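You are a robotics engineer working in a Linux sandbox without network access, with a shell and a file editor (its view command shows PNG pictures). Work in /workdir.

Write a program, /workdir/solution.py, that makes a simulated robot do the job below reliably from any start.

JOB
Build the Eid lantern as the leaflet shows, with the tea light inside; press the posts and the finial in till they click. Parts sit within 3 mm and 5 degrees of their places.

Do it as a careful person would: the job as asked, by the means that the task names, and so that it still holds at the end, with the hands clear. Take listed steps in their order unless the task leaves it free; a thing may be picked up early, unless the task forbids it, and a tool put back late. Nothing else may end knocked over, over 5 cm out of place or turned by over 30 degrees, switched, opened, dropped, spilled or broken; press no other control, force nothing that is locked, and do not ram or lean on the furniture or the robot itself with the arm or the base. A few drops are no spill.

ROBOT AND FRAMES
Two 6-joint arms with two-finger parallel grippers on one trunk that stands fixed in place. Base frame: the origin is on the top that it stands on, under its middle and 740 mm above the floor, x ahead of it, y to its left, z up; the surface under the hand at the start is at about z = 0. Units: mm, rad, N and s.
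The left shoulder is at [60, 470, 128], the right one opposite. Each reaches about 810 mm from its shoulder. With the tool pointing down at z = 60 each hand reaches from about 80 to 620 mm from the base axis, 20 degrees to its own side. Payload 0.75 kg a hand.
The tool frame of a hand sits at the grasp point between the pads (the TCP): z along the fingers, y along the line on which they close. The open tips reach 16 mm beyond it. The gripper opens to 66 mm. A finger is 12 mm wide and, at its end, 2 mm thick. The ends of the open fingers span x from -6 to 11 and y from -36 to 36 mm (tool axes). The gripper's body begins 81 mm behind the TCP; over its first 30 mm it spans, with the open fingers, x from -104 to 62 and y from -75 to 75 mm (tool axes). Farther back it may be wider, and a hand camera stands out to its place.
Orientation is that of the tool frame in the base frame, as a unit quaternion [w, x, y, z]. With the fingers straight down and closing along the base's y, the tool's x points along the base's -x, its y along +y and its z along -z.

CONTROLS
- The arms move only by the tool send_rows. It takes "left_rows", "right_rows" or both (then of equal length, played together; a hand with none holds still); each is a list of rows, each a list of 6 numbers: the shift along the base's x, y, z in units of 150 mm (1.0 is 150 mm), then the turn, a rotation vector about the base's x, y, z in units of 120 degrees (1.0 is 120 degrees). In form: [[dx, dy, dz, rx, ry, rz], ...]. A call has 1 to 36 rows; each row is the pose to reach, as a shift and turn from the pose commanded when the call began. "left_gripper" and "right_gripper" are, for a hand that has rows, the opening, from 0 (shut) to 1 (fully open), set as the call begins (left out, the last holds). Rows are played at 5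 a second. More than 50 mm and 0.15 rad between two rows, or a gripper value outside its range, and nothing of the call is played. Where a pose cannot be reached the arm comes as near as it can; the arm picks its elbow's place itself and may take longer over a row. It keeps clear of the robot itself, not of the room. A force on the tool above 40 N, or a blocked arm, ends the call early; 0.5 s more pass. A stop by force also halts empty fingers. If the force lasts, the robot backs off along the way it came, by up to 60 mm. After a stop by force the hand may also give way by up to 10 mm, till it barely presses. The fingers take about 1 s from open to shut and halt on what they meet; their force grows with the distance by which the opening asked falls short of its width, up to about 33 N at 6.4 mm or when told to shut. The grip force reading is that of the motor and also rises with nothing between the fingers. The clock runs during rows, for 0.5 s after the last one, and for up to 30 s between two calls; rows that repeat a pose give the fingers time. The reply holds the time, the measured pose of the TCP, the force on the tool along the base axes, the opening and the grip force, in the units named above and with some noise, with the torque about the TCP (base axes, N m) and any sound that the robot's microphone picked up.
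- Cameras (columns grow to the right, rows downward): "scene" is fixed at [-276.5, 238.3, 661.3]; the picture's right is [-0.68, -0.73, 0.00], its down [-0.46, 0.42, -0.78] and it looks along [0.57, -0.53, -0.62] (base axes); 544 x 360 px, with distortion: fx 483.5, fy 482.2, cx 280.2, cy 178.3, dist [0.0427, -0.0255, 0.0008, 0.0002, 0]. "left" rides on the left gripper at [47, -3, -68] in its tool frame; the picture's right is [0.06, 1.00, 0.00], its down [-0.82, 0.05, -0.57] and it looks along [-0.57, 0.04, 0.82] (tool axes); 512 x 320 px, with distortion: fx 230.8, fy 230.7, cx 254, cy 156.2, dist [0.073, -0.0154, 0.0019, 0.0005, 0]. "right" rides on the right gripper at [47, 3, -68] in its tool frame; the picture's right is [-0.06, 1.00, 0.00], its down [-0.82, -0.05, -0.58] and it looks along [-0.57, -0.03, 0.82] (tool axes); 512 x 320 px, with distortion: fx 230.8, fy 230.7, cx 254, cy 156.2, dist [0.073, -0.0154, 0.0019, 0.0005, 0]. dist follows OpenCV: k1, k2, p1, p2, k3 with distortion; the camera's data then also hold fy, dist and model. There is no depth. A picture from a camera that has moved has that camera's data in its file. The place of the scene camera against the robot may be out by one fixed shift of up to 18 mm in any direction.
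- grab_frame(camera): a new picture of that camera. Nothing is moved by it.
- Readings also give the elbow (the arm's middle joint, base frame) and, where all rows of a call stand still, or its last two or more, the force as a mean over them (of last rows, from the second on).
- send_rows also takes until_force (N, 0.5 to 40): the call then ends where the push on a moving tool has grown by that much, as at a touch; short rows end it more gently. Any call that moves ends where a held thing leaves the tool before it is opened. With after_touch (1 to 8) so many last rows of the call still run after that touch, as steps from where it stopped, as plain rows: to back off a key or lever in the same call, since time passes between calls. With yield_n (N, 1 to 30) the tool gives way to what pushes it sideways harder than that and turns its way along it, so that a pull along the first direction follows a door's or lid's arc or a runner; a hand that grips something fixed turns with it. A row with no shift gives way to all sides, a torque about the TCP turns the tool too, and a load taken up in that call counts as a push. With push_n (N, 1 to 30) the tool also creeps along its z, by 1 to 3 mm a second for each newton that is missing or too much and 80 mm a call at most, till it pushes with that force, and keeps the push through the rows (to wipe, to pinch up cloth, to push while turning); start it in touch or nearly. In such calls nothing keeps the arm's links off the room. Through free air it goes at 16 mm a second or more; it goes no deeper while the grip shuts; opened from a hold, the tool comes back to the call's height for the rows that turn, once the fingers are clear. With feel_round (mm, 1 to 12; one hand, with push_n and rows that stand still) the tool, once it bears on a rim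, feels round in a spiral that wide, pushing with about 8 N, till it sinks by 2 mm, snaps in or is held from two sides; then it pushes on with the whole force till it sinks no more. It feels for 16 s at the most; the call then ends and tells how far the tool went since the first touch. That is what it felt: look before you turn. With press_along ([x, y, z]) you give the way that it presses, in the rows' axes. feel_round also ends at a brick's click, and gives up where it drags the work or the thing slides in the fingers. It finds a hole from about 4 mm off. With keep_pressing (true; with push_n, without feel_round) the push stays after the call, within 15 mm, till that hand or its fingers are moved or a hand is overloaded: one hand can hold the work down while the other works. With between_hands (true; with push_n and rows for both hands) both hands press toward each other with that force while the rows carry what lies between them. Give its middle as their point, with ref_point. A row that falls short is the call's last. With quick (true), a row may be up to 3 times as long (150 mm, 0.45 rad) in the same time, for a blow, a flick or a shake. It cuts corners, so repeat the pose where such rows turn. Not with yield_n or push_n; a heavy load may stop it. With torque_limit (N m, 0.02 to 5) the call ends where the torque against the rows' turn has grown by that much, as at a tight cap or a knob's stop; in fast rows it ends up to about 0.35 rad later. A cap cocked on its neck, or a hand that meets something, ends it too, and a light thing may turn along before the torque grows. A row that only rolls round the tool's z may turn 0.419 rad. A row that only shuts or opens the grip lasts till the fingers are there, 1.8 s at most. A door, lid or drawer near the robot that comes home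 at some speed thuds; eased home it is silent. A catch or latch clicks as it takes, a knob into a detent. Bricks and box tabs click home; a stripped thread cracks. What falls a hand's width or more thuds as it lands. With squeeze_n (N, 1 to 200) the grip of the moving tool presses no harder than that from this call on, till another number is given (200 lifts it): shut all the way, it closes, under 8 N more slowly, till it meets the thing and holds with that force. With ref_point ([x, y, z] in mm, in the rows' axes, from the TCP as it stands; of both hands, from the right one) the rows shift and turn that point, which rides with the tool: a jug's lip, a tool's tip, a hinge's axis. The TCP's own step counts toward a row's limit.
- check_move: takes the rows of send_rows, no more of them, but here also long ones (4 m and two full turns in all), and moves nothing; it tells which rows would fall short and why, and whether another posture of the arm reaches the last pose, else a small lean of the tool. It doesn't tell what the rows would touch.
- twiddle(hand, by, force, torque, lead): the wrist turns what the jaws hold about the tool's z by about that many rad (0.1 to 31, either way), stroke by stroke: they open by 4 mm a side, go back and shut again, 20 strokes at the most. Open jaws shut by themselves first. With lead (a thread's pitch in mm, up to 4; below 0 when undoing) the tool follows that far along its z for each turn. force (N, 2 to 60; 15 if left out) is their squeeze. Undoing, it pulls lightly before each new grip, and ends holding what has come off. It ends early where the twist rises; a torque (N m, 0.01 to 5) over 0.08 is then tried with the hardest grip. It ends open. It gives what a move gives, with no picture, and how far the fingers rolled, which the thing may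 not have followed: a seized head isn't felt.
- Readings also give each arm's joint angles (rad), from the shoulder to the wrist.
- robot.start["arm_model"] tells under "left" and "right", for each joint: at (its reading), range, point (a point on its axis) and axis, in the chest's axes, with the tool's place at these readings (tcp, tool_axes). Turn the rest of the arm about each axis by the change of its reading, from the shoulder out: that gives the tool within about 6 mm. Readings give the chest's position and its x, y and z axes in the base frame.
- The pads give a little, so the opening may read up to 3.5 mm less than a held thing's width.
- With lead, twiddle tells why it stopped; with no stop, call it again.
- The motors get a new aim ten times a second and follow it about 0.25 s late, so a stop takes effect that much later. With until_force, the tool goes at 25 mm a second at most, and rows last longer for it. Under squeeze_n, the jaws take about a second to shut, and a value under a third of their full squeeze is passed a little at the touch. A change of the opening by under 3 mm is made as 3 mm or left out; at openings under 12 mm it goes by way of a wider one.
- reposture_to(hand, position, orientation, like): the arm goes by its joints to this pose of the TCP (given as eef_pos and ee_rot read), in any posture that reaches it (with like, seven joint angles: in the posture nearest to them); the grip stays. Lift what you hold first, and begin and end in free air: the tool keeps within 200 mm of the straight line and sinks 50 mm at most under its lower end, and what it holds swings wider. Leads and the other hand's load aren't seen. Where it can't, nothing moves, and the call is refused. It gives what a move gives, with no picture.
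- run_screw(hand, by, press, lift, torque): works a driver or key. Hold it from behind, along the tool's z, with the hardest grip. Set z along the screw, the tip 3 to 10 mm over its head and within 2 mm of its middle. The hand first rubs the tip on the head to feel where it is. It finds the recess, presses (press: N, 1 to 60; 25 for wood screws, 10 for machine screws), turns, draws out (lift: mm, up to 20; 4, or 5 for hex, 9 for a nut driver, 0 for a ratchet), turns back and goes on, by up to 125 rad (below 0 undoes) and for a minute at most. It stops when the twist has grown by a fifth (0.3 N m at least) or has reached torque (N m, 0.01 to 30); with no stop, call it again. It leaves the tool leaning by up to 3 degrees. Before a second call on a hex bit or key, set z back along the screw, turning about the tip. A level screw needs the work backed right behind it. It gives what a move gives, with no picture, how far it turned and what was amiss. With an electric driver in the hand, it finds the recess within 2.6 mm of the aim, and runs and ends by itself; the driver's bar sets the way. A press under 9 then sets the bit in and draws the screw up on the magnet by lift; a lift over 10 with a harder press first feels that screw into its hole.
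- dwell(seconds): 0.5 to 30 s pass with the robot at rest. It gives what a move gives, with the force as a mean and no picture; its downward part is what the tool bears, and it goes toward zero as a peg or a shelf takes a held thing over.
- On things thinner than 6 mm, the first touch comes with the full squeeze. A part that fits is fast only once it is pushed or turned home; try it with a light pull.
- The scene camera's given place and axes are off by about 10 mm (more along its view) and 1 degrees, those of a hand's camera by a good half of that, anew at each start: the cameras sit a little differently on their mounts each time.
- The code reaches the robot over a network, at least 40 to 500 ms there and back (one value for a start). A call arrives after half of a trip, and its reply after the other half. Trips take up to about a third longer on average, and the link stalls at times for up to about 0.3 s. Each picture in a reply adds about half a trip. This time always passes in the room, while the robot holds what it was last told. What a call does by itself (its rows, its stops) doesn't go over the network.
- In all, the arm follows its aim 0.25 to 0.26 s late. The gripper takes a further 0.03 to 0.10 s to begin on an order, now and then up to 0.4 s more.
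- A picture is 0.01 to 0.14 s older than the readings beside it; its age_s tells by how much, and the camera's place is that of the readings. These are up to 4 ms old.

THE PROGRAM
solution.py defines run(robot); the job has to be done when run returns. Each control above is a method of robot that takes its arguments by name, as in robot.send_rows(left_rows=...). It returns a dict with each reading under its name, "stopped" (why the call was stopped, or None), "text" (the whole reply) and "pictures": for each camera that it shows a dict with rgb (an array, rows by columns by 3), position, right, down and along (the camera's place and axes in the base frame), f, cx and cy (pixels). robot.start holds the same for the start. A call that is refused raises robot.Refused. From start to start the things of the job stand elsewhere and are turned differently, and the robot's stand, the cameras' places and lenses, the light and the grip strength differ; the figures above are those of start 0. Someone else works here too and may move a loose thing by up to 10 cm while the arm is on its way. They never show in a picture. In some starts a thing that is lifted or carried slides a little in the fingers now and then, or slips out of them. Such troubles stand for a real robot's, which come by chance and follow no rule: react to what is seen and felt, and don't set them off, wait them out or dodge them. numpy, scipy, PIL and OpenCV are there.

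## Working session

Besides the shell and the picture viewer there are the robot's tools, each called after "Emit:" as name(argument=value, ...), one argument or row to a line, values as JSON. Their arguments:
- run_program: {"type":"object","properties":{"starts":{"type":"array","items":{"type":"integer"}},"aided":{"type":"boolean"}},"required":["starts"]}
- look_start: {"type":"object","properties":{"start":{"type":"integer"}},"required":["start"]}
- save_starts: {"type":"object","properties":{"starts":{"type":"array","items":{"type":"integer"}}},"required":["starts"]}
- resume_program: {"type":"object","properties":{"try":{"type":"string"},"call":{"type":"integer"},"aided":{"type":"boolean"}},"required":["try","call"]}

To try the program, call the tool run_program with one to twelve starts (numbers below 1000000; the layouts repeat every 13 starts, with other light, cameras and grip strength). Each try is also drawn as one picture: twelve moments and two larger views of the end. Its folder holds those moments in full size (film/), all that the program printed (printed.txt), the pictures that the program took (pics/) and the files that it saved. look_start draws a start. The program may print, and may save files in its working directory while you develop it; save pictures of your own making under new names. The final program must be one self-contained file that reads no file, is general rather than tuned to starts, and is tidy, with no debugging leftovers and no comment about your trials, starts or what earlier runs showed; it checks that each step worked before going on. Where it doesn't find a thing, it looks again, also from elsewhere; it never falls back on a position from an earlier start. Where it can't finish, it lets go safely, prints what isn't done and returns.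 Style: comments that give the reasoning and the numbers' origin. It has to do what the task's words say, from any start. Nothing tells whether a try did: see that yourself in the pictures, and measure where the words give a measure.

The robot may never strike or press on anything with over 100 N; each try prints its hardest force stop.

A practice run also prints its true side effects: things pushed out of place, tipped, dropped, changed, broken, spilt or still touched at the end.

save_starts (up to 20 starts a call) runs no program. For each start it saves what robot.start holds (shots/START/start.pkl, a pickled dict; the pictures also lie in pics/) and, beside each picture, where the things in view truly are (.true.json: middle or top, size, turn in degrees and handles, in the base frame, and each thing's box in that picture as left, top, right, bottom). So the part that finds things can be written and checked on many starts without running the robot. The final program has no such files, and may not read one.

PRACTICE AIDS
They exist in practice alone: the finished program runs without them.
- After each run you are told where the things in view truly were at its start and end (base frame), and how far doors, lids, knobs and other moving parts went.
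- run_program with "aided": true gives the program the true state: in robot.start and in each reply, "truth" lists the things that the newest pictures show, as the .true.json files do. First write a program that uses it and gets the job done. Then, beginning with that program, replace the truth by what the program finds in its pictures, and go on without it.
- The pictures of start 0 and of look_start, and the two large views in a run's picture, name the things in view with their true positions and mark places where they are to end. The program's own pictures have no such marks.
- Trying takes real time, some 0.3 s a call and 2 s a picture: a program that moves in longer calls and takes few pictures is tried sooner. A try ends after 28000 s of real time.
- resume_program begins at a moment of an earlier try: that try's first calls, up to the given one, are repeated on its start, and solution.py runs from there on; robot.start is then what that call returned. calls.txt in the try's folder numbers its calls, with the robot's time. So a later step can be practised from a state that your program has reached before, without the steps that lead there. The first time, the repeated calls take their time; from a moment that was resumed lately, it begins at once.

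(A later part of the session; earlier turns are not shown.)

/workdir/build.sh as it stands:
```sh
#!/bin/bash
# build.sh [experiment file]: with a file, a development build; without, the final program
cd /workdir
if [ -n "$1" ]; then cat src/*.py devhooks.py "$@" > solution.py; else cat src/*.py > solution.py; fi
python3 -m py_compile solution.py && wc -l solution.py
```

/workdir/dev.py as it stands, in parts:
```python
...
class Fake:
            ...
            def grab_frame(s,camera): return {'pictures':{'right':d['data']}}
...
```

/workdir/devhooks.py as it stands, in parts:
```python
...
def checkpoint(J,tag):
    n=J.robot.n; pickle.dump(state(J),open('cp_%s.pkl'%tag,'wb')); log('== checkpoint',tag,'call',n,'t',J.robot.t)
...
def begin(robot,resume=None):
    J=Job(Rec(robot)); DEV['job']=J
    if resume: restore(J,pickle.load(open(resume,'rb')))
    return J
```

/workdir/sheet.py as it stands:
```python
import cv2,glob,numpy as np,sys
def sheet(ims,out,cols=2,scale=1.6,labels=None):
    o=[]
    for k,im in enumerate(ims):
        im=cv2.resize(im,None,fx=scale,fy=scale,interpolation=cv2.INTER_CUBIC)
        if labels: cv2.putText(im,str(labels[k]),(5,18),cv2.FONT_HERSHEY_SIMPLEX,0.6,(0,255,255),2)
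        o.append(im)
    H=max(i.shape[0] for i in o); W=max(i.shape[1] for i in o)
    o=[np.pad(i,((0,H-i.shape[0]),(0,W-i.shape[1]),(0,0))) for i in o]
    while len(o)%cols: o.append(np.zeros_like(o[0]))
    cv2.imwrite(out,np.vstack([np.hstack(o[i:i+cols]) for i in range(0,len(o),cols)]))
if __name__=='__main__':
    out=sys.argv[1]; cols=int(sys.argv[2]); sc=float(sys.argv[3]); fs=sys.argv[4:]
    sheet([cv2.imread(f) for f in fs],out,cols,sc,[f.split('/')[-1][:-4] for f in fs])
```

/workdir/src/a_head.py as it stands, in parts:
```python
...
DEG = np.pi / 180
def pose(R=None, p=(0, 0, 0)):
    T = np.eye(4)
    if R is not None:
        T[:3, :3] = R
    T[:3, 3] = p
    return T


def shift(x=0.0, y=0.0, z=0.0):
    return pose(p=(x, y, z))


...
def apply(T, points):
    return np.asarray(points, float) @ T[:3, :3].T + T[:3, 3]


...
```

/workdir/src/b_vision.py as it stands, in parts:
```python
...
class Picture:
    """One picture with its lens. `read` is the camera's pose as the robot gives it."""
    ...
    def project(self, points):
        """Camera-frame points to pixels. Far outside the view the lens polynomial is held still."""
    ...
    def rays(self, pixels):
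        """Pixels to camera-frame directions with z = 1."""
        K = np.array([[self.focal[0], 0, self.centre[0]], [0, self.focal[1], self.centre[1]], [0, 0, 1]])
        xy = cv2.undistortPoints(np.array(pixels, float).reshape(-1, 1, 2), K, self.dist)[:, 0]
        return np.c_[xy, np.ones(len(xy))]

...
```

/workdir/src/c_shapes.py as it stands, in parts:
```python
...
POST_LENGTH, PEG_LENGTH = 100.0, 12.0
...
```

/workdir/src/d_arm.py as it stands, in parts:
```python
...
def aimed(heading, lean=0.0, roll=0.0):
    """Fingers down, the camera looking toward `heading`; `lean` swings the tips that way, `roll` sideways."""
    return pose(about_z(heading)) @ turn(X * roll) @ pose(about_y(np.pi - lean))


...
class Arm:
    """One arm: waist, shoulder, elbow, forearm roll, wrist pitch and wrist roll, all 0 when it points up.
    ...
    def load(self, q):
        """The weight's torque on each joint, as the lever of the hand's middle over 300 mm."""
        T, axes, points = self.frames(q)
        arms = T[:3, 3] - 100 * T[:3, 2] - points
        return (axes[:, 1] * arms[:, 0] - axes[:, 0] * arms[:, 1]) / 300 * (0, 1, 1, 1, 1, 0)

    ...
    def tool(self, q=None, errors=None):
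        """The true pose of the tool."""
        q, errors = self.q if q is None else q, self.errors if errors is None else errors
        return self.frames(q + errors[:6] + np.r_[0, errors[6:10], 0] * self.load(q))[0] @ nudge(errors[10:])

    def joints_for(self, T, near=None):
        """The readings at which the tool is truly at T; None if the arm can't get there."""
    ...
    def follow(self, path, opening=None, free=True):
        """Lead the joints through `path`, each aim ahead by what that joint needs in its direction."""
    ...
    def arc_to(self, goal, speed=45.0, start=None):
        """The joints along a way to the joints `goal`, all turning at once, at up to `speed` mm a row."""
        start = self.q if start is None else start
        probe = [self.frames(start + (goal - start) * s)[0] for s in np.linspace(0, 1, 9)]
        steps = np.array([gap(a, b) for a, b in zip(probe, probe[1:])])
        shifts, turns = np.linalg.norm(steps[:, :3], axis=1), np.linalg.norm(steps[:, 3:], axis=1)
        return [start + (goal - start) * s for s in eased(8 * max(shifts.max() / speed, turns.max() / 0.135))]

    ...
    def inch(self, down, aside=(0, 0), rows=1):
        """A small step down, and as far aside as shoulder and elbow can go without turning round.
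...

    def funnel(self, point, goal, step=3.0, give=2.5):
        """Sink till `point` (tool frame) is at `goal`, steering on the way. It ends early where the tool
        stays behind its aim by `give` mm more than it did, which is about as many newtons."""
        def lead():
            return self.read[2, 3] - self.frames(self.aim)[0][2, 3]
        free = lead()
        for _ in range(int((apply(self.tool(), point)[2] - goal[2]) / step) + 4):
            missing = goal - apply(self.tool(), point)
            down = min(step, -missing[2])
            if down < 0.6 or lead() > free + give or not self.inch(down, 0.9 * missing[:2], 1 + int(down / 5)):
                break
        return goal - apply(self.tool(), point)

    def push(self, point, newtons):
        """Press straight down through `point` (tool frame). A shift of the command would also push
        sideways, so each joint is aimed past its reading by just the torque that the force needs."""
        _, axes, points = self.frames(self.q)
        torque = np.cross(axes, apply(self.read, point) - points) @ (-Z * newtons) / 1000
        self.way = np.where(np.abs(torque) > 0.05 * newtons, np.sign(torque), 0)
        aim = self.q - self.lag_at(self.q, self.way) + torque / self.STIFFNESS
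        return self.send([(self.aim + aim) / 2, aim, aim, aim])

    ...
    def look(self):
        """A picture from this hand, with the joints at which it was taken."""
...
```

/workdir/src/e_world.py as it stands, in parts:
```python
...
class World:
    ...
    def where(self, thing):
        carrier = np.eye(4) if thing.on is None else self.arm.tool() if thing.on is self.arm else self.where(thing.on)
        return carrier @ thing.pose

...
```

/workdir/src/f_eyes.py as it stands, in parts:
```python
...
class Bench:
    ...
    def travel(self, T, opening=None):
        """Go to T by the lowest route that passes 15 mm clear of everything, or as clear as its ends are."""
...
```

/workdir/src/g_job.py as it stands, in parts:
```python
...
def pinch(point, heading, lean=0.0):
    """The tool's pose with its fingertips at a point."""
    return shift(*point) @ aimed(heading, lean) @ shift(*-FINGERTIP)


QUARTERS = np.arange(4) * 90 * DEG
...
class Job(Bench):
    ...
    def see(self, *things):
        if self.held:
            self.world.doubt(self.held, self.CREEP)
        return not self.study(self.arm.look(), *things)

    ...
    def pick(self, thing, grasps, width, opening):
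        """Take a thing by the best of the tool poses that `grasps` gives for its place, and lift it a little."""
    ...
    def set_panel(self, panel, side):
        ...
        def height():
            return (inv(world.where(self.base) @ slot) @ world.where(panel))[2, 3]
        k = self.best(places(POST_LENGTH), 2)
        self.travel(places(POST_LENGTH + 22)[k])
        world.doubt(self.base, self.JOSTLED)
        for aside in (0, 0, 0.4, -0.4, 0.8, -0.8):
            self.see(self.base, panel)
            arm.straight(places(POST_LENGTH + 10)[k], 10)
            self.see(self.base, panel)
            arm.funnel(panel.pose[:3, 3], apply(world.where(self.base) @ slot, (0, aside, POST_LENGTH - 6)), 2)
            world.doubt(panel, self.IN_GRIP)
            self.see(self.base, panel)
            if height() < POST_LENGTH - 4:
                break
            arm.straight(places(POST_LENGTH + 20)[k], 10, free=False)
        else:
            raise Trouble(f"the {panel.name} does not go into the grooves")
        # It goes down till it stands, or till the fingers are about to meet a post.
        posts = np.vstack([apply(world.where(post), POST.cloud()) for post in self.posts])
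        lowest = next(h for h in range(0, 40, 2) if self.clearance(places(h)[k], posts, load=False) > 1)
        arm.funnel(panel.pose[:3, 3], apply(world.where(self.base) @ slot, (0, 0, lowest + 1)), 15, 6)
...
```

Emit:
resume_program(
  try="015_start0",
  call=132,
  aided=true,
)

```text
start 0: the program ran to its end; ended at 428 s after 149 calls; force stops 0; side effects: none; picture: runs/017_start0/film.png
truly, at the start (base frame, mm): lantern base middle [360.0, -145.0, 11.0], turned -20.0 degrees; green lantern panel middle [330.0, 8.0, 57.0], turned -94.0 degrees; purple lantern panel middle [296.0, 11.0, 57.0], turned -94.0 degrees; purple lantern panel middle [228.0, 16.0, 57.0], turned -94.0 degrees; green lantern panel middle [262.0, 14.0, 57.0], turned -94.0 degrees; battery tea light middle [132.0, -168.0, 18.0], turned -154.0 degrees; lantern roof middle [304.0, -445.0, 37.0], turned -145.0 degrees; lantern post middle [125.0, 53.0, 65.0], turned -94.0 degrees; lantern post middle [121.0, -3.0, 65.0], turned -94.0 degrees; lantern post middle [180.0, 48.0, 65.0], turned -94.0 degrees; lantern post middle [176.0, -8.0, 65.0], turned -94.0 degrees; crescent finial middle [378.0, -266.0, 9.0], turned 87.0 degrees; lantern parts rack middle [218.0, 17.0, 11.0], turned -94.0 degrees; green t-shirt middle [254.0, 258.0, 23.0], its own corners (two of the hem, then the upper outer ends) [[165.0, 238.0, 2.0], [235.0, 179.0, 15.0], [309.0, 170.0, 11.0], [219.0, 359.0, 1.0]], the middle of its top edge [361.0, 225.0, 14.0], 24% lying open; lantern parts board middle [282.0, -347.0, 10.0], turned -95.0 degrees; lantern leaflet middle [569.0, -170.0, 133.0], turned -90.0 degrees
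truly, at the end (base frame, mm): lantern base middle [358.0, -147.0, 11.0], turned -21.0 degrees; green lantern panel middle [372.0, -108.0, 67.0], turned 159.0 degrees; purple lantern panel middle [397.0, -163.0, 67.0], turned -110.0 degrees; purple lantern panel middle [318.0, -132.0, 67.0], turned -110.0 degrees; green lantern panel middle [343.0, -187.0, 67.0], turned 159.0 degrees; battery tea light middle [358.0, -147.0, 36.0], turned -159.0 degrees; lantern roof middle [304.0, -445.0, 37.0], turned -145.0 degrees; lantern post middle [382.0, -201.0, 62.0], turned -110.0 degrees; lantern post middle [303.0, -172.0, 62.0], turned -111.0 degrees; lantern post middle [412.0, -123.0, 62.0], turned -110.0 degrees; lantern post middle [333.0, -93.0, 62.0], turned -111.0 degrees; crescent finial middle [378.0, -266.0, 9.0], turned 87.0 degrees; lantern leaflet middle [569.0, -170.0, 133.0], turned -90.0 degrees; lantern parts rack middle [217.0, 14.0, 11.0], turned -94.0 degrees; green t-shirt middle [254.0, 258.0, 23.0], its own corners (two of the hem, then the upper outer ends) [[165.0, 238.0, 2.0], [235.0, 179.0, 15.0], [309.0, 170.0, 11.0], [219.0, 359.0, 1.0]], the middle of its top edge [361.0, 225.0, 14.0], 24% lying open; lantern parts board middle [282.0, -347.0, 10.0], turned -95.0 degrees
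```

```bash
cd /workdir && cut -c1-230 runs/017_start0/log.txt | sed -n '8,200p' | grep -v "look rack" | sed 's/base [0-9.\/]* //; s/post [0-9.\/]* //g' | head -120
```

```text
  8  231.3 travel   held [  0.78  40.6  140.03] [-0.12 -0.09  0.23] F [0.8 2.6 0.3] o0.9  
  9   look purple 0.50/150 tea li 0.82/67 s1.9  grip [ 0.33 -0.57 -0.36  0.24 -0.02  0.27] -> held [  0.62  39.44 140.67] [-0.34 -0.1  -0.06]
 10  233.6 straight held [  0.65  41.59 127.12] [-0.05 -0.03 -0.01] F [1.9 3.5 1.4] o0.9  
 11   look purple 0.49/150 tea li 0.72/76 s1.2  grip [ 0.28  0.04 -0.15 -0.02  0.07  0.05] -> held [  0.48  42.01 127.96] [ 0.05 -0.1  -0.01]
 12  235.5 inch     held [  0.11  42.28 126.36] [ 0.06 -0.03  0.  ] F [1.7 3.2 1.4] o0.9  
 13  236.7 inch     held [  0.67  42.27 124.41] [ 0.09 -0.2   0.3 ] F [1.2 3.1 1. ] o0.9  
 14  237.9 inch     held [  0.25  42.55 122.2 ] [ 0.09 -0.2   0.27] F [1.4 3.3 1.9] o0.9  
 15  239.1 inch     held [  0.19  42.42 121.1 ] [ 0.09 -0.2   0.26] F [1.8 2.4 0.2] o0.9  
 16  240.3 inch     held [ -0.5   42.61 118.7 ] [ 0.09 -0.2   0.32] F [1.3 2.5 0.9] o0.9  
 17  241.6 inch     held [ -0.67  42.03 116.6 ] [ 0.09 -0.21  0.46] F [1.2 2.5 0.9] o0.9  
 18  242.8 inch     held [ -0.52  41.92 114.71] [ 0.03 -0.3   0.43] F [2.3 2.8 0.9] o0.9  
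 19  244.0 inch     held [ -0.36  41.95 113.94] [ 0.12 -0.36  0.33] F [1.2 2.8 1.1] o0.9  
 20   look purple 0.49/147 tea li 0.80/82 s1.4  grip [-0.07  0.12 -0.15 -0.08 -0.18  0.04] -> held [ -0.25  42.02 114.28] [ 0.14 -0.54  0.31]
 21  246.9 straight held [  0.81  40.55 138.62] [ 0.04 -0.15 -0.03] F [-1.1 -2.8 -1.5] o0.9  
 22   look purple 0.50/148 tea li 0.76/70 s2.0  grip [ 0.07 -0.11 -0.16  0.07  0.    0.02] -> held [  0.86  40.36 139.02] [-0.01 -0.15 -0.12]
 23  249.1 straight held [  0.64  41.1  128.62] [-0.19 -0.17 -0.25] F [3.4 2.6 0.1] o0.9  
 24   look purple 0.48/147 tea li 0.80/76 s2.2  grip [ 0.22  0.   -0.08  0.    0.1   0.01] -> held [  0.37  41.18 128.65] [-0.22 -0.06 -0.37]
 25  250.9 inch     held [  0.59  42.09 126.84] [-0.2  -0.07 -0.35] F [1.8 2.9 1.8] o0.9  
 26  252.2 inch     held [  0.17  42.36 124.53] [-0.2  -0.07 -0.37] F [3.2 2.5 0.8] o0.9  
 27  253.4 inch     held [  0.16  42.41 122.44] [-0.27 -0.16 -0.4 ] F [2.1 2.2 0.9] o0.9  
 28  254.6 inch     held [ -0.04  42.11 120.74] [-0.27 -0.16 -0.42] F [1.4 3.2 1.1] o0.9  
 29  255.8 inch     held [ -0.08  42.2  119.34] [-0.27 -0.16 -0.43] F [2.  2.8 1.7] o0.9  
 30  257.0 inch     held [  0.24  41.93 117.56] [-0.33 -0.25 -0.46] F [0.8 1.9 0.9] o0.9  
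 31  258.2 inch     held [ -0.12  41.79 115.65] [-0.33 -0.25 -0.48] F [1.  2.  0.7] o0.9  
 32  259.4 inch     held [ -0.51  42.26 112.54] [-0.26 -0.16 -0.41] F [1.8 3.4 1.3] o0.9  
 33   look purple 0.50/143 tea li 0.82/85 s1.8  grip [ 0.11  0.1  -0.12 -0.05  0.03 -0.01] -> held [ -0.44  42.17 112.89] [-0.22 -0.15 -0.44]
 34  262.2 inch     held [-0.84 42.62 99.01] [-0.11 -0.2  -0.45] F [ 2.   2.9 -0.4] o0.9  
 35  264.1 inch     held [ 0.15 42.28 87.12] [-0.13 -0.61 -0.59] F [1.1 1.6 1.5] o0.9  
 36  265.9 inch     held [-0.36 41.92 75.13] [-0.27 -0.79 -0.47] F [0.  0.1 1.1] o0.9  
 37   look purple 0.42/130 tea li 0.88/86 s1.6  grip [ 0.3   0.06 -0.   -0.03  0.16 -0.02] -> held [-0.37 41.93 74.86] [-0.3  -0.68 -0.53]
 38  267.7 relax    tool [ 305.6 -137.4  169.2] F [-1.4 -1.7 -1.6] o0.9  
 39  269.4 relax    tool [ 305.6 -137.4  169.3] F [ 0.2  0.1 -0.3] o15.8  
 40  270.8 straight tool [ 305.7 -136.2  210.3] F [ 0.4 -0.5 -0.7] o15.8  
 41   look purple 0.50/54 tea li 0.66/82 s1.1   -> tool [ 305.7 -136.   210.5]
  seated [-0.    0.05 -0.19 -0.04  0.    0.06]
 42  273.8 travel   tool [286.6   5.5 161.9] F [-2.6 -4.8 -1.7] o19.7  
 44  276.0 straight tool [287.5   7.6 125.2] F [1.7 3.9 1.8] o19.7  
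 46  278.2 straight tool [286.2   6.1 102.8] F [3.  4.3 0.1] o19.7  
 47  279.8 relax    tool [286.2   6.  103.1] F [-0.  -0.5  0.1] o0.9  
 48  281.2 straight held [126.09 111.37  27.46] [-0.02 -0.15 16.31] F [ 0.9  1.7 -1.9] o0.9  
 49  285.1 travel   held [  0.7  -42.58 140.31] [-0.04 -0.06  0.07] F [3.8 2.9 1.8] o0.9  
 50   look purple 0.77/73 purple 0.49/150 tea li 0.64/74 s1.5  grip [ 0.37 -0.48 -0.12  0.22 -0.01  0.24] -> held [  0.07 -42.98 140.55] [-0.3  -0.05 -0.14]
 51  287.4 straight held [  1.   -41.02 127.93] [ 0.18 -0.24 -0.17] F [3.6 3.1 1.2] o0.9  
 52   look purple 0.77/78 purple 0.50/150 tea li 0.68/79 s1.4  grip [ 0.08  0.   -0.12 -0.01 -0.09  0.05] -> held [  0.83 -41.04 128.06] [ 0.19 -0.24 -0.15]
 53  289.3 inch     held [  0.84 -41.29 126.63] [ 0.11 -0.23 -0.14] F [2.7 2.6 0.3] o0.9  
 54  290.5 inch     held [ -0.3  -41.92 123.96] [ 0.2  -0.3  -0.17] F [2.7 3.3 1. ] o0.9  
 55  291.7 inch     held [ -0.54 -41.85 122.55] [ 0.27 -0.21 -0.18] F [2.2 2.5 0.9] o0.9  
 56  293.0 inch     held [ -0.18 -42.42 120.83] [ 0.11 -0.24 -0.2 ] F [1.6 2.8 0.9] o0.9  
 57  294.2 inch     held [ -0.2  -42.33 118.13] [ 0.11 -0.24 -0.24] F [3.3 2.2 1.4] o0.9  
 58  295.4 inch     held [ -0.58 -42.15 116.82] [ 0.11 -0.24 -0.25] F [3.2 1.8 1.1] o0.9  
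 59  296.7 inch     held [ -0.33 -41.95 115.03] [ 0.11 -0.23 -0.27] F [2.8 1.7 1.3] o0.9  
 60  297.9 inch     held [ -0.51 -42.02 112.72] [ 0.12 -0.24 -0.3 ] F [3.1 1.5 0.9] o0.9  
 61  299.1 inch     held [ -0.51 -42.02 111.92] [ 0.12 -0.24 -0.31] F [2.6 1.2 1.1] o0.9  
 62   look purple 0.81/83 purple 0.51/146 tea li 0.73/84 s2.6  grip [-0.25 -0.01 -0.14 -0.01 -0.27  0.06] -> held [ -0.19 -41.75 112.12] [ 0.16 -0.56 -0.32]
 63  301.6 inch     held [ -0.44 -41.68  96.82] [ 0.13 -0.48 -0.59] F [3.3 2.9 1.2] o0.9  
 64  303.5 inch     held [  0.06 -41.67  83.38] [ 0.08 -0.73 -0.65] F [2.1 1.6 0.5] o0.9  
 65  305.3 inch     held [ -0.01 -42.1   70.5 ] [-0.06 -0.91 -0.64] F [1.  1.7 0.2] o0.9  
 66  307.1 inch     held [  0.42 -42.28  58.39] [-0.25 -1.34 -0.62] F [2.4 1.7 0.9] o0.9  
 67   look purple 0.93/105 purple 0.49/124 tea li 0.70/86 s2.4  grip [ 0.28  0.07  0.01 -0.03  0.22 -0.05] -> held [  0.4  -42.09  58.15] [-0.25 -1.03 -0.52]
 68  309.0 relax    tool [ 385.3 -163.6  153. ] F [ 0.1 -0.3 -0.8] o0.9  
 69  310.6 relax    tool [ 385.3 -163.6  153.1] F [ 0.2 -0.1 -0.5] o15.8  
 70  312.0 straight tool [ 384.9 -163.6  193.4] F [-0.4 -0.3 -1.3] o15.8  
 71   look purple 0.90/87 purple 0.49/59 tea li 0.69/86 s1.1   -> tool [ 384.9 -163.3  194.1]
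  seated [-0.    0.11  0.58 -0.09 -0.01  0.14]
 72  315.6 travel   tool [254.3   9.3 162.6] F [-2.2 -4.5 -1.2] o19.7  
 74  317.9 straight tool [254.3   7.8 121.9] F [1.8 4.2 1.3] o19.7  
 76  319.6 straight tool [252.9   8.3 101.4] F [ 0.2 -0.5  0.9] o19.7  
 77  321.2 relax    tool [252.9   8.5 101.1] F [-0.2  0.1  0.2] o0.9  
 78  322.7 straight held [115.52 143.6   26.09] [-0.14 -0.33 15.83] F [ 0.8 -0.4 -2.2] o0.9  
 79  328.1 travel   held [-40.96   2.35 139.94] [0.02 0.33 0.16] F [2.  2.9 0.9] o0.9  
 80   look purple 0.63/79 green  0.69/166 purple 1.00/37 tea li 0.57/74 s1.7  grip [ 0.39 -0.31 -0.39  0.14 -0.05  0.09] -> held [-41.54   3.24 140.43] [-0.08  0.44 
 81  330.8 straight held [-41.66   0.54 128.38] [ 0.13  0.11 -0.15] F [0.7 2.1 0.2] o0.9  
 82   look purple 0.64/86 green  0.75/167 purple 1.00/37 tea li 0.61/80 s2.6  grip [ 0.23  0.02 -0.2  -0.01  0.03  0.03] -> held [-41.71  -0.47 128.82] [ 0.08  0.01 
 83  332.7 inch     held [-42.75  -0.56 127.31] [-0.05 -0.08 -0.19] F [2.  2.2 2.1] o0.9  
 84  333.9 inch     held [-42.78  -0.21 125.11] [-0.17 -0.1  -0.21] F [2.1 1.5 1.3] o0.9  
 85  335.2 inch     held [-42.49   0.66 122.71] [-0.17 -0.09 -0.24] F [1.9 1.2 1.8] o0.9  
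 86  336.4 inch     held [-41.5    0.51 122.72] [ 0.06 -0.06 -0.24] F [0.8 1.8 0.9] o0.9  
 87  337.6 inch     held [-41.78   0.41 120.52] [ 0.06 -0.06 -0.27] F [2.9 2.5 1.1] o0.9  
 88  338.8 inch     held [-42.54   0.49 117.81] [-0.06 -0.08 -0.29] F [1.5 2.4 1. ] o0.9  
 89  340.1 inch     held [-41.54   0.15 116.63] [ 0.19 -0.15 -0.31] F [1.3 2.  1.2] o0.9  
 90  341.3 inch     held [-41.5    0.05 115.83] [ 0.19 -0.15 -0.32] F [0.3 1.8 1.5] o0.9  
 91   look purple 0.69/93 green  0.74/164 purple 1.00/33 tea li 0.61/84 s1.6  grip [ 1.05  0.01 -0.45  0.03  0.38  0.04] -> held [-41.24   0.92 116.29] [ 0.2   0.27 
 92  344.1 straight held [-42.38   0.69 140.18] [0.16 0.23 0.03] F [-0.9 -0.1 -1.2] o0.9  
 93   look purple 0.64/81 green  0.71/165 purple 1.00/41 tea li 0.55/76 s2.6  grip [-0.52  0.02  0.01 -0.02 -0.23 -0.01] -> held [-41.7    0.02 140.23] [ 0.23 -0.02 
 94  346.3 straight held [-42.4   -0.66 129.01] [ 0.19 -0.15  0.03] F [0.  0.6 0.7] o0.9  
 95   look purple 0.66/86 green  0.70/166 purple 1.00/38 tea li 0.61/80 s3.9  grip [-0.23  0.    0.03 -0.01 -0.13 -0.  ] -> held [-41.98  -0.7  128.94] [ 0.18 -0.09 
 96  348.2 inch     held [-42.82  -0.13 125.04] [-0.07 -0.07 -0.  ] F [1.3 0.5 0.8] o0.9  
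 97  349.4 inch     held [-42.42  -0.53 123.85] [ 0.06 -0.16 -0.02] F [0.3 0.3 1.7] o0.9  
 98  350.7 inch     held [-42.42  -0.13 122.55] [ 0.05 -0.05 -0.03] F [ 0.8 -0.7  0.1] o0.9  
 99  351.9 inch     held [-41.88  -0.46 120.96] [ 0.19 -0.25 -0.06] F [0.7 0.3 1. ] o0.9  
100  353.1 inch     held [-42.46   0.09 118.15] [ 0.03 -0.05 -0.32] F [ 1.6 -0.2  2. ] o0.9  
101  354.3 inch     held [-41.7   -0.09 116.26] [ 0.17 -0.14 -0.23] F [-0.2 -0.2  0.2] o0.9  
102  355.5 inch     held [-41.61  -0.06 115.46] [ 0.17 -0.14 -0.24] F [0.3 0.  1.1] o0.9  
103  356.7 inch     held [-41.67  -0.19 113.46] [ 0.17 -0.14 -0.26] F [ 0.  -0.2  2.2] o0.9  
104  357.9 inch     held [-41.56  -0.03 111.56] [ 0.16 -0.14 -0.4 ] F [ 0.2 -0.4  1.3] o0.9  
105   look purple 0.69/96 green  0.72/150 purple 1.00/31 tea li 0.60/84 s2.5  grip [ 0.68 -0.28 -0.13  0.21  0.27 -0.  ] -> held [-41.49   0.41 111.37] [-0.02  0.16 
106  360.6 inch     held [-42.67   0.48  95.45] [-0.05  0.13 -0.33] F [-0.2  0.3  0.9] o0.9  
107  362.4 inch     held [-42.24   0.29  81.35] [-0.18  0.1  -0.35] F [-1.   0.8  1.9] o0.9  
108  364.2 inch     held [-42.12  -0.12  67.15] [-0.2   0.19 -0.38] F [-1.8 -0.3  2.5] o0.9  
109  366.0 inch     held [-42.4   -0.12  51.65] [-0.2   0.04 -0.31] F [-1.6  0.5  1.7] o0.9  
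110  367.9 inch     held [-42.52  -0.52  37.75] [-0.21  0.01 -0.45] F [-0.6 -0.9  2.1] o0.9  
111  369.6 inch     held [-42.37  -0.56  21.96] [-0.01 -0.1  -1.06] F [-0.5 -0.1  1. ] o0.9  
112  370.9 inch     held [-42.58  -0.62  19.26] [-0.12 -0.13 -1.08] F [ 0.2 -1.2  1.6] o0.9  
113   look purple 0.79/165 green  0.71/98 purple 0.72/18 tea li 0.60/67 s3.8  grip [ 0.35  0.07 -0.17 -0.05  0.3  -0.06] -> held [-42.16   0.61  19.05] [-0.06  0.42
114  372.8 relax    tool [ 328.1 -174.8  110.8] F [ 0.5  0.7 -0.4] o0.9  
115  374.4 relax    tool [ 328.1 -174.8  110.9] F [ 0.6  0.5 -0.7] o15.8  
116  375.8 straight tool [ 327.9 -175.   150.9] F [ 0.1 -0.9 -2. ] o15.8  
117   look purple 0.82/139 green  0.53/80 purple 0.86/22 s2.3   -> tool [ 328.3 -174.6  150.9]
  seated [ 0.    0.07  0.74 -0.05  0.02 -0.39]
118  381.6 travel   tool [323.3   5.5 162.5] F [0.8 2.4 1.5] o19.7  
120  383.8 straight tool [322.5   4.5 123. ] F [2.7 5.5 1.3] o19.7  
122  385.5 straight tool [322.8   4.3 103.8] F [-0.6 -1.1  0.1] o19.7  
123  387.1 relax    tool [322.2   5.  105.9] F [-1.4 -1.8 -0.4] o0.9  
124  388.5 straight held [134.31  78.06  26.11] [-0.17  0.02 15.84] F [-2.4 -4.2 -2.4] o0.9  
125  394.0 travel   held [ 42.2    1.72 139.02] [-0.18  0.36  0.36] F [3.2 4.  1.8] o0.9  
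126   look purple 0.62/73 green  0.98/50 purple 1.00/29 green  0.61/161 s1.7  grip [-0.5  -0.31 -0.62  0.06 -0.24  0.08] -> held [ 42.31   1.48 140.17] [-0.31  0.34 
127  397.1 straight held [ 42.83   0.47 127.75] [-0.06  0.03  0.08] F [3.5 3.7 1.6] o0.9  
128   look purple 0.60/78 green  0.98/54 purple 1.00/25 green  0.62/160 s2.6  grip [ 0.08  0.   -0.81  0.03 -0.03  0.01] -> held [ 43.35   0.4  128.53] [-0.02  0.2  
129  399.5 inch     held [ 41.15  -0.74 125.94] [-0.1   0.05 -0.06] F [3.5 4.5 1.2] o0.9  
130  400.7 inch     held [ 40.87  -0.79 124.54] [-0.11  0.05 -0.44] F [2.5 4.4 0.8] o0.9  
```

View /workdir/runs/017_start0/film.png

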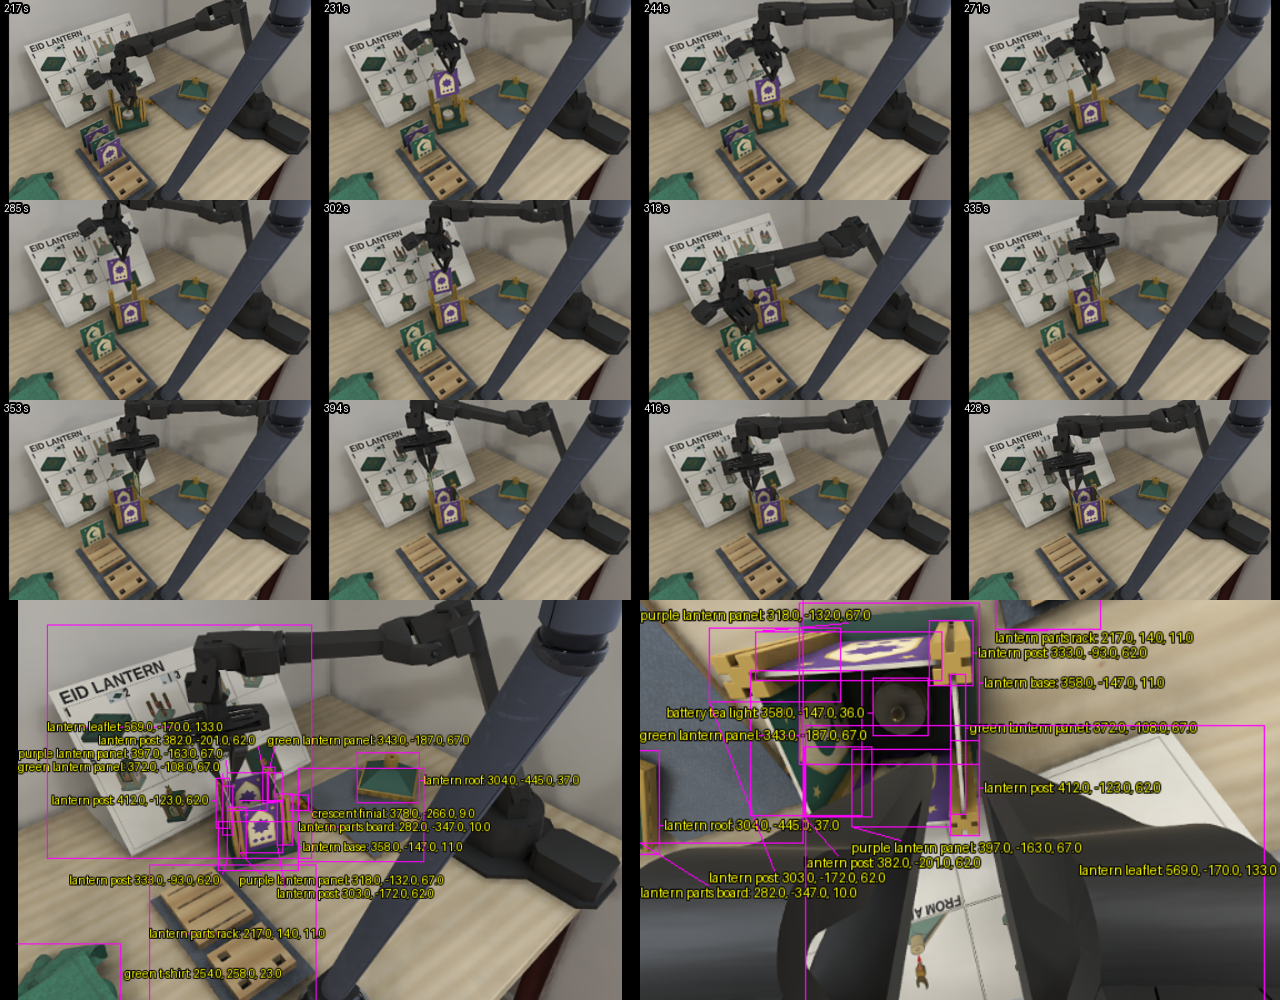

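```bash
cd /workdir && python3 - <<'EOF'
p='src/d_arm.py'; s=open(p).read()
old=s[s.index("    def funnel(self"):s.index("    def push(self")]
new='''    def funnel(self, point, goal, step=3.0, give=2.5):
        """Sink till `point` (tool frame) is at `goal`, steering on the way. Free steps come out a quarter
        short at worst; it ends early once they are short by `give` mm more, about as many newtons."""
        missing, behind = goal - apply(self.tool(), point), 0
        for _ in range(int(-missing[2] / (0.75 * step)) + 3):
            down = min(step, -missing[2])
            if down < 0.6 or behind > give or not self.inch(down, 0.9 * missing[:2], 1 + int(down / 5)):
                break
            before, missing = missing[2], goal - apply(self.tool(), point)
            behind = max(behind + 0.75 * down - (missing[2] - before), 0)
        return goal - apply(self.tool(), point)

'''
s=s.replace(old,new); open(p,'w').write(s)
p='src/g_job.py'; s=open(p).read()
s=s.replace("(0, aside, POST_LENGTH - 6)), 2)","(0, aside, POST_LENGTH - 8)), 2)").replace("if height() < POST_LENGTH - 4:","if height() < POST_LENGTH - 3.5:")
open(p,'w').write(s)
EOF
tail -2 runs/017_start0/calls.txt | cut -c1-200; tail -1 runs/017_start0/log.txt
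cat > x_roof.py <<'EOF'
def run(robot):
    J=begin(robot,'/workdir/runs/017_start0/cp_panels.pkl')
    arm,world=J.arm,J.world
    def grasps(T): return [T@pinch((0,0,48),h,25*DEG) for h in QUARTERS]
    J.pick(J.roof,grasps,28,50)
    J.travel(shift(280,-150,330)@aimed(0,0*DEG))
    J.see(J.roof)
    checkpoint(J,'roof')
    L=Arm(J.robot,'left'); L.gains=arm.gains; L.mount=None
    out=[]
    # tip the roof so that its underside faces the left hand
    for k,(TR,TL) in enumerate([(shift(300,-130,330)@aimed(90*DEG,60*DEG),shift(300,60,230)@aimed(-90*DEG,80*DEG)),
                  (None,shift(240,10,190)@aimed(-70*DEG,85*DEG))]):
        if TR is not None:
            q=arm.joints_for(TR); print('R',q)
            arm.follow(arm.arc_to(q))
        q=L.joints_for(TL); print('L',q)
        if q is None: continue
        if k==0: L.follow(L.arc_to(L.joints_for(shift(300,200,260)@aimed(-45*DEG,40*DEG))))
        L.follow(L.arc_to(q))
        p=L.look(); p2=J.robot.grab_frame(camera='scene')
        out.append((p.__dict__,world.where(J.roof)))
    pickle.dump(out,open('under.pkl','wb'))
EOF
./build.sh x_roof.py; python3 - <<'EOF'
import os; os.chdir('/workdir')
from dev import *
L=Arm(Fake(0),'left'); R=Arm(Fake(0),'right')
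print(R.joints_for(shift(300,-130,330)@aimed(90*DEG,60*DEG)))
for T in (shift(300,60,230)@aimed(-90*DEG,80*DEG),shift(240,10,190)@aimed(-70*DEG,85*DEG),shift(300,200,260)@aimed(-45*DEG,40*DEG)): print(L.joints_for(T))
print(R.limits)
EOF
```

```text
280 427.4 s send_rows
281 427.7 s grab_frame
== checkpoint panels call 149 t 427.4
1493 solution.py
[ 0.61 -0.22  1.81  0.96  1.05 -1.25]
[-0.73  0.03  2.11 -1.84  0.87  2.17]
[-1.18  0.09  2.28  0.06 -0.71 -0.04]
[-0.88 -0.41  2.03  0.08  0.83 -0.12]
[[-2.97  2.97]
 [-1.74  1.14]
 [ 0.55  3.03]
 [-2.97  2.97]
 [-1.75  2.12]
 [-2.97  2.97]]
```

Emit:
resume_program(
  try="017_start0",
  call=281,
  aided=true,
)

```text
start 0: the program ran to its end; ended at 456 s after 14 calls; force stops 0; side effects: lantern roof is still touched; picture: runs/018_start0/film.png
truly, at the start (base frame, mm): lantern base middle [360.0, -145.0, 11.0], turned -20.0 degrees; green lantern panel middle [330.0, 8.0, 57.0], turned -94.0 degrees; purple lantern panel middle [296.0, 11.0, 57.0], turned -94.0 degrees; purple lantern panel middle [228.0, 16.0, 57.0], turned -94.0 degrees; green lantern panel middle [262.0, 14.0, 57.0], turned -94.0 degrees; battery tea light middle [132.0, -168.0, 18.0], turned -154.0 degrees; lantern roof middle [304.0, -445.0, 37.0], turned -145.0 degrees; lantern post middle [125.0, 53.0, 65.0], turned -94.0 degrees; lantern post middle [121.0, -3.0, 65.0], turned -94.0 degrees; lantern post middle [180.0, 48.0, 65.0], turned -94.0 degrees; lantern post middle [176.0, -8.0, 65.0], turned -94.0 degrees; crescent finial middle [378.0, -266.0, 9.0], turned 87.0 degrees; lantern parts rack middle [218.0, 17.0, 11.0], turned -94.0 degrees; green t-shirt middle [254.0, 258.0, 23.0], its own corners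 (two of the hem, then the upper outer ends) [[165.0, 238.0, 2.0], [235.0, 179.0, 15.0], [309.0, 170.0, 11.0], [219.0, 359.0, 1.0]], the middle of its top edge [361.0, 225.0, 14.0], 24% lying open; lantern parts board middle [282.0, -347.0, 10.0], turned -95.0 degrees; lantern leaflet middle [569.0, -170.0, 133.0], turned -90.0 degrees
truly, at the end (base frame, mm): lantern base middle [358.0, -147.0, 11.0], turned -21.0 degrees; green lantern panel middle [372.0, -108.0, 67.0], turned 159.0 degrees; purple lantern panel middle [397.0, -163.0, 67.0], turned -110.0 degrees; purple lantern panel middle [318.0, -132.0, 67.0], turned -110.0 degrees; green lantern panel middle [343.0, -187.0, 67.0], turned 159.0 degrees; lantern roof middle [306.0, -121.0, 307.0], turned -1.0 degrees; lantern post middle [382.0, -201.0, 62.0], turned -110.0 degrees; lantern post middle [303.0, -172.0, 62.0], turned -111.0 degrees; lantern post middle [412.0, -123.0, 62.0], turned -110.0 degrees; lantern post middle [333.0, -93.0, 62.0], turned -111.0 degrees; crescent finial middle [378.0, -266.0, 9.0], turned 87.0 degrees; lantern parts rack middle [217.0, 14.0, 11.0], turned -94.0 degrees; green t-shirt middle [254.0, 258.0, 23.0], its own corners (two of the hem, then the upper outer ends) [[165.0, 238.0, 2.0], [235.0, 179.0, 15.0], [309.0, 170.0, 11.0], [219.0, 359.0, 1.0]], the middle of its top edge [361.0, 225.0, 14.0], 24% lying open; lantern leaflet middle [569.0, -170.0, 133.0], turned -90.0 degrees; lantern parts board middle [282.0, -347.0, 10.0], turned -95.0 degrees
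R [ 0.61 -0.23  1.81  0.9   1.04 -1.26]
L [-0.73  0.03  2.11 -1.84  0.87  2.17]
L None
```

```bash
cd /workdir && cut -c1-200 runs/018_start0/log.txt; ls runs/018_start0/pics | tail -8; python3 - <<'EOF'
import cv2,glob,numpy as np
f=sorted(glob.glob('/workdir/runs/018_start0/pics/*_left.png'))[-1]; print(f)
im=cv2.imread(f); im=(255*(im/255.)**0.55).astype(np.uint8)
cv2.imwrite('/workdir/tmp/s.png',cv2.resize(im,None,fx=2.5,fy=2.5,interpolation=cv2.INTER_CUBIC))
EOF
```

```text
  1  431.2 travel   tool [ 301.1 -436.6  126.8] F [1.9 0.8 0.5] o49.8  
  2   look roof 0.93/370 s2.4   -> tool [ 301.  -436.8  126.3]
  3  433.3 straight tool [ 299.4 -438.3   87.8] F [-0.4  0.6  1.1] o49.8  
  4   look roof 0.92/465 s1.0   -> tool [ 299.7 -437.9   87.7]
  5  435.2 straight tool [ 300.8 -438.3   66.6] F [ 0.1 -0.4  2.3] o49.8  
  6  437.2 relax    tool [ 300.3 -438.8   66.2] F [ 0.4 -0.4  0.4] o27.0  
  7  438.6 straight held [-297.41  -52.63   25.21] [  3.23  -3.78 -35.01] F [ 0.3 -1.2 -2.7] o27.0  
  8  442.3 travel   held [-44.34  85.59 273.61] [25.05  4.5  19.97] F [-1.6 -3.  -3.1] o27.0  
  9   look roof 0.97/441 s0.9  grip [-0.67 -0.13 -0.09  0.13 -0.08  0.15] -> held [-43.67  84.92 273.65] [24.92  4.52 19.85]
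== checkpoint roof call 9 t 442.3
 10  447.9 run      held [ 23.95  62.96 280.81] [-34.59  -5.73  19.5 ] F [2.1 1.9 0.9] o27.0  
329_right.json
329_right.png
335_right.json
335_right.png
339_left.json
339_left.png
340_scene.json
340_scene.png
/workdir/runs/018_start0/pics/339_left.png
```

View /workdir/tmp/s.png

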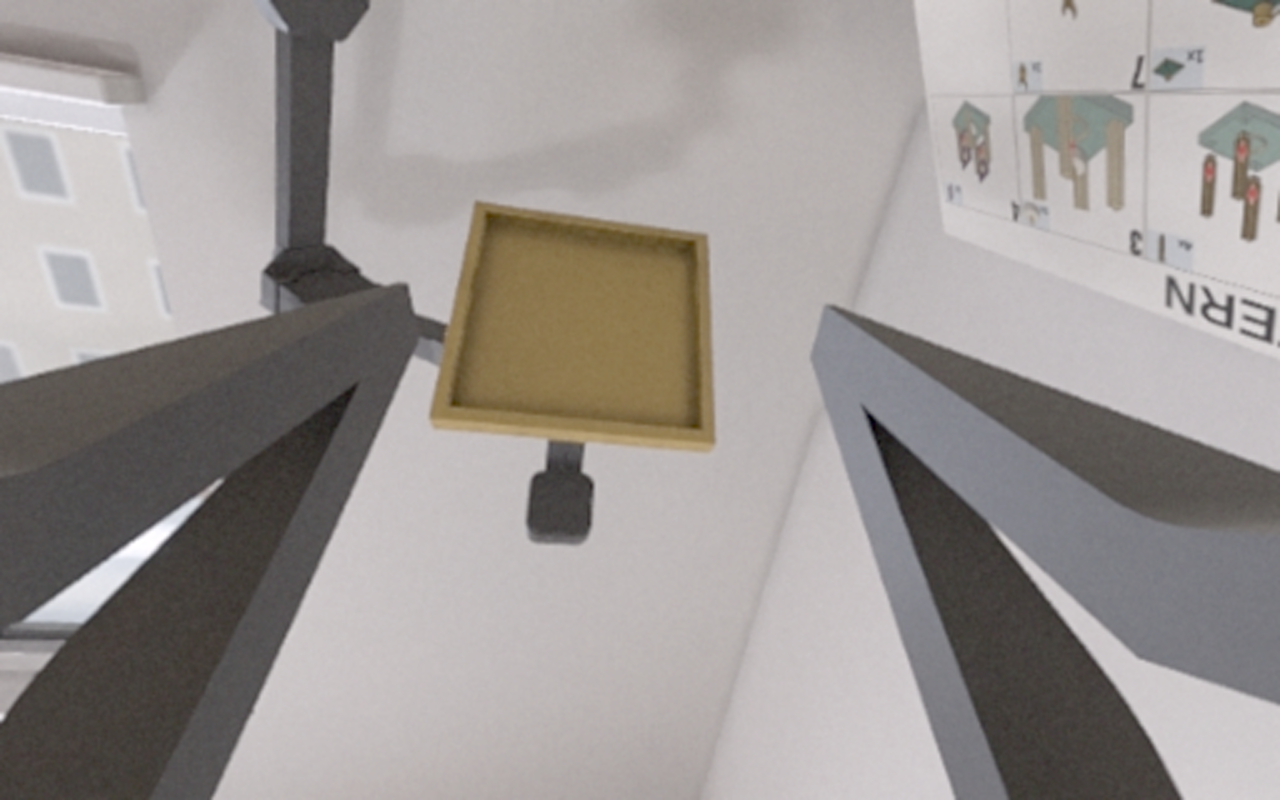

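```bash
cd /workdir && python3 - <<'EOF'
import cv2,glob,numpy as np
im=cv2.imread('/workdir/runs/018_start0/pics/339_left.png')[72:192,164:296].astype(float)
im=(255*np.clip(im/110.,0,1)**0.7).astype(np.uint8)
cv2.imwrite('/workdir/tmp/s.png',cv2.resize(im,None,fx=8,fy=8,interpolation=cv2.INTER_CUBIC))
EOF
```

```text
(no output)
```

View /workdir/tmp/s.png

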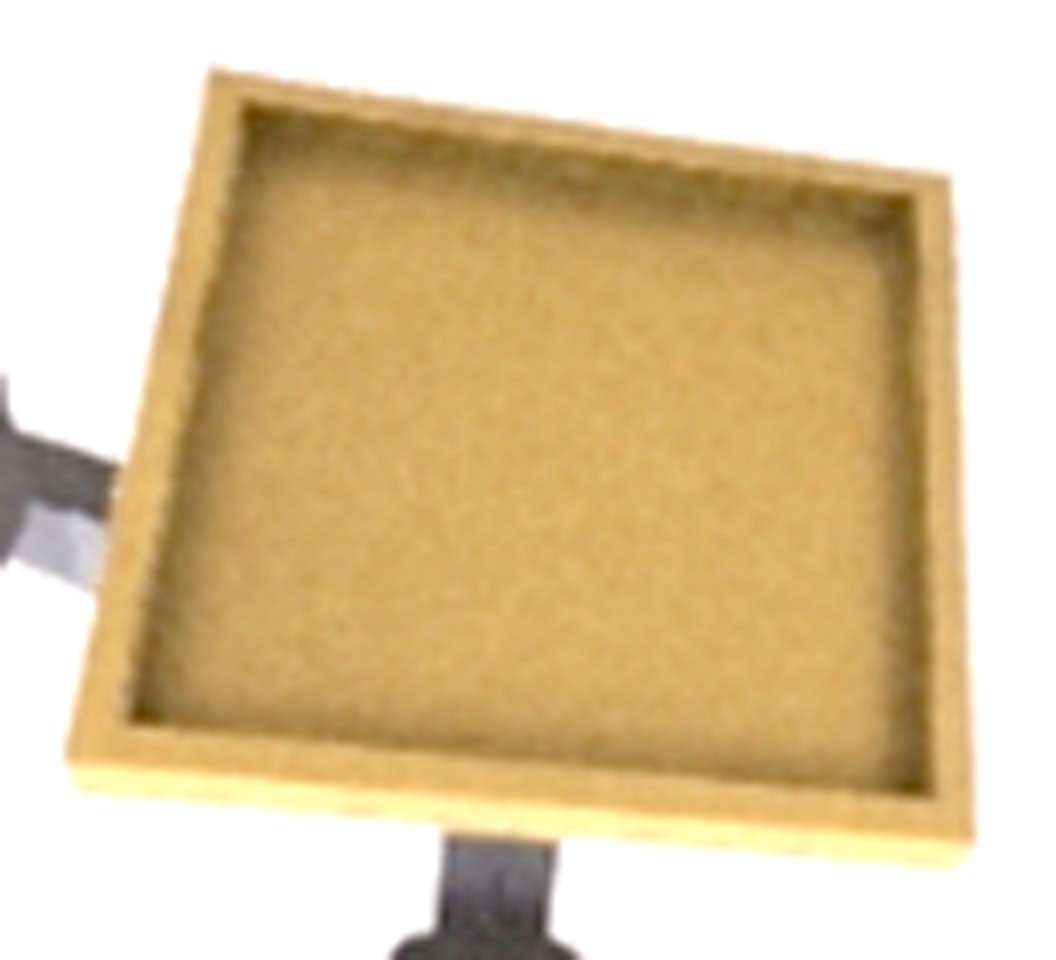

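```bash
cd /workdir && python3 - <<'EOF'
from dev import *
pd,_=pickle.load(open('runs/018_start0/under.pkl','rb'))[0]
p=Picture.__new__(Picture); p.__dict__=pd
def px(a): return (np.array(a,float)+0.5)/8-0.5+(164,72)
o=p.rays(px([(211,68),(950,178),(974,840),(68,757)]))[:,:2]; i=p.rays(px([(242,99),(917,197),(935,797),(128,722)]))[:,:2]
sq=np.array([(-57,-57),(57,-57),(57,57),(-57,57)],float)
H=cv2.getPerspectiveTransform(o.astype(np.float32),sq.astype(np.float32)); print(cv2.perspectiveTransform(i[None],H))
ok,r,t=cv2.solvePnP(np.c_[sq,np.zeros(4)],o.copy(),np.eye(3),None,flags=cv2.SOLVEPNP_IPPE); T=pose(cv2.Rodrigues(r)[0],t[:,0]); print(T)
for z in (0,5,6,8,10,11,12): print(z,((p.project(apply(T,[(57,57,z),(-57,57,z),(0,-51,z)]))-(164,72)+0.5)*8-0.5).round().tolist())
EOF
python3 - <<'EOF'
import json
for t in json.load(open('/workdir/shots/0/pics/000_scene.true.json'))['things']:
    if 'roof' in t['name'] or 'finial' in t['name'] or 'base' in t['name']: print(t)
EOF
```

```text
[[[-51.83 -51.9 ]
  [ 51.53 -52.11]
  [ 51.9   51.37]
  [-50.96  51.59]]]
[[  0.99  -0.03  -0.17 -21.86]
 [  0.1    0.88   0.46 -34.9 ]
 [  0.14  -0.47   0.87 260.17]
 [  0.     0.     0.     1.  ]]
0 [[975.0, 840.0], [67.0, 756.0], [590.0, 155.0]]
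5 [[964.0, 855.0], [73.0, 774.0], [586.0, 178.0]]
6 [[962.0, 858.0], [74.0, 777.0], [586.0, 183.0]]
8 [[958.0, 863.0], [76.0, 783.0], [584.0, 192.0]]
10 [[954.0, 869.0], [78.0, 790.0], [583.0, 200.0]]
11 [[952.0, 871.0], [79.0, 793.0], [582.0, 205.0]]
12 [[949.0, 874.0], [80.0, 796.0], [582.0, 209.0]]
{'name': 'lantern base', 'centre': [360.0, -145.0, 11.0], 'size': [114.0, 114.0, 22.0], 'yaw': -20.0, 'tilt': 0, 'foot_top_z': [0.0, 22.0], 'box': [179, 186, 250, 243]}
{'name': 'lantern roof', 'centre': [304.0, -445.0, 37.0], 'size': [114.0, 114.0, 62.0], 'yaw': -145.0, 'tilt': 5, 'foot_top_z': [0.0, 75.0], 'box': [305, 137, 361, 182]}
{'name': 'crescent finial', 'centre': [378.0, -266.0, 9.0], 'size': [23.0, 18.0, 45.0], 'yaw': 87.0, 'tilt': 92, 'foot_top_z': [-3.0, 20.0], 'box': [243, 175, 261, 189]}
```

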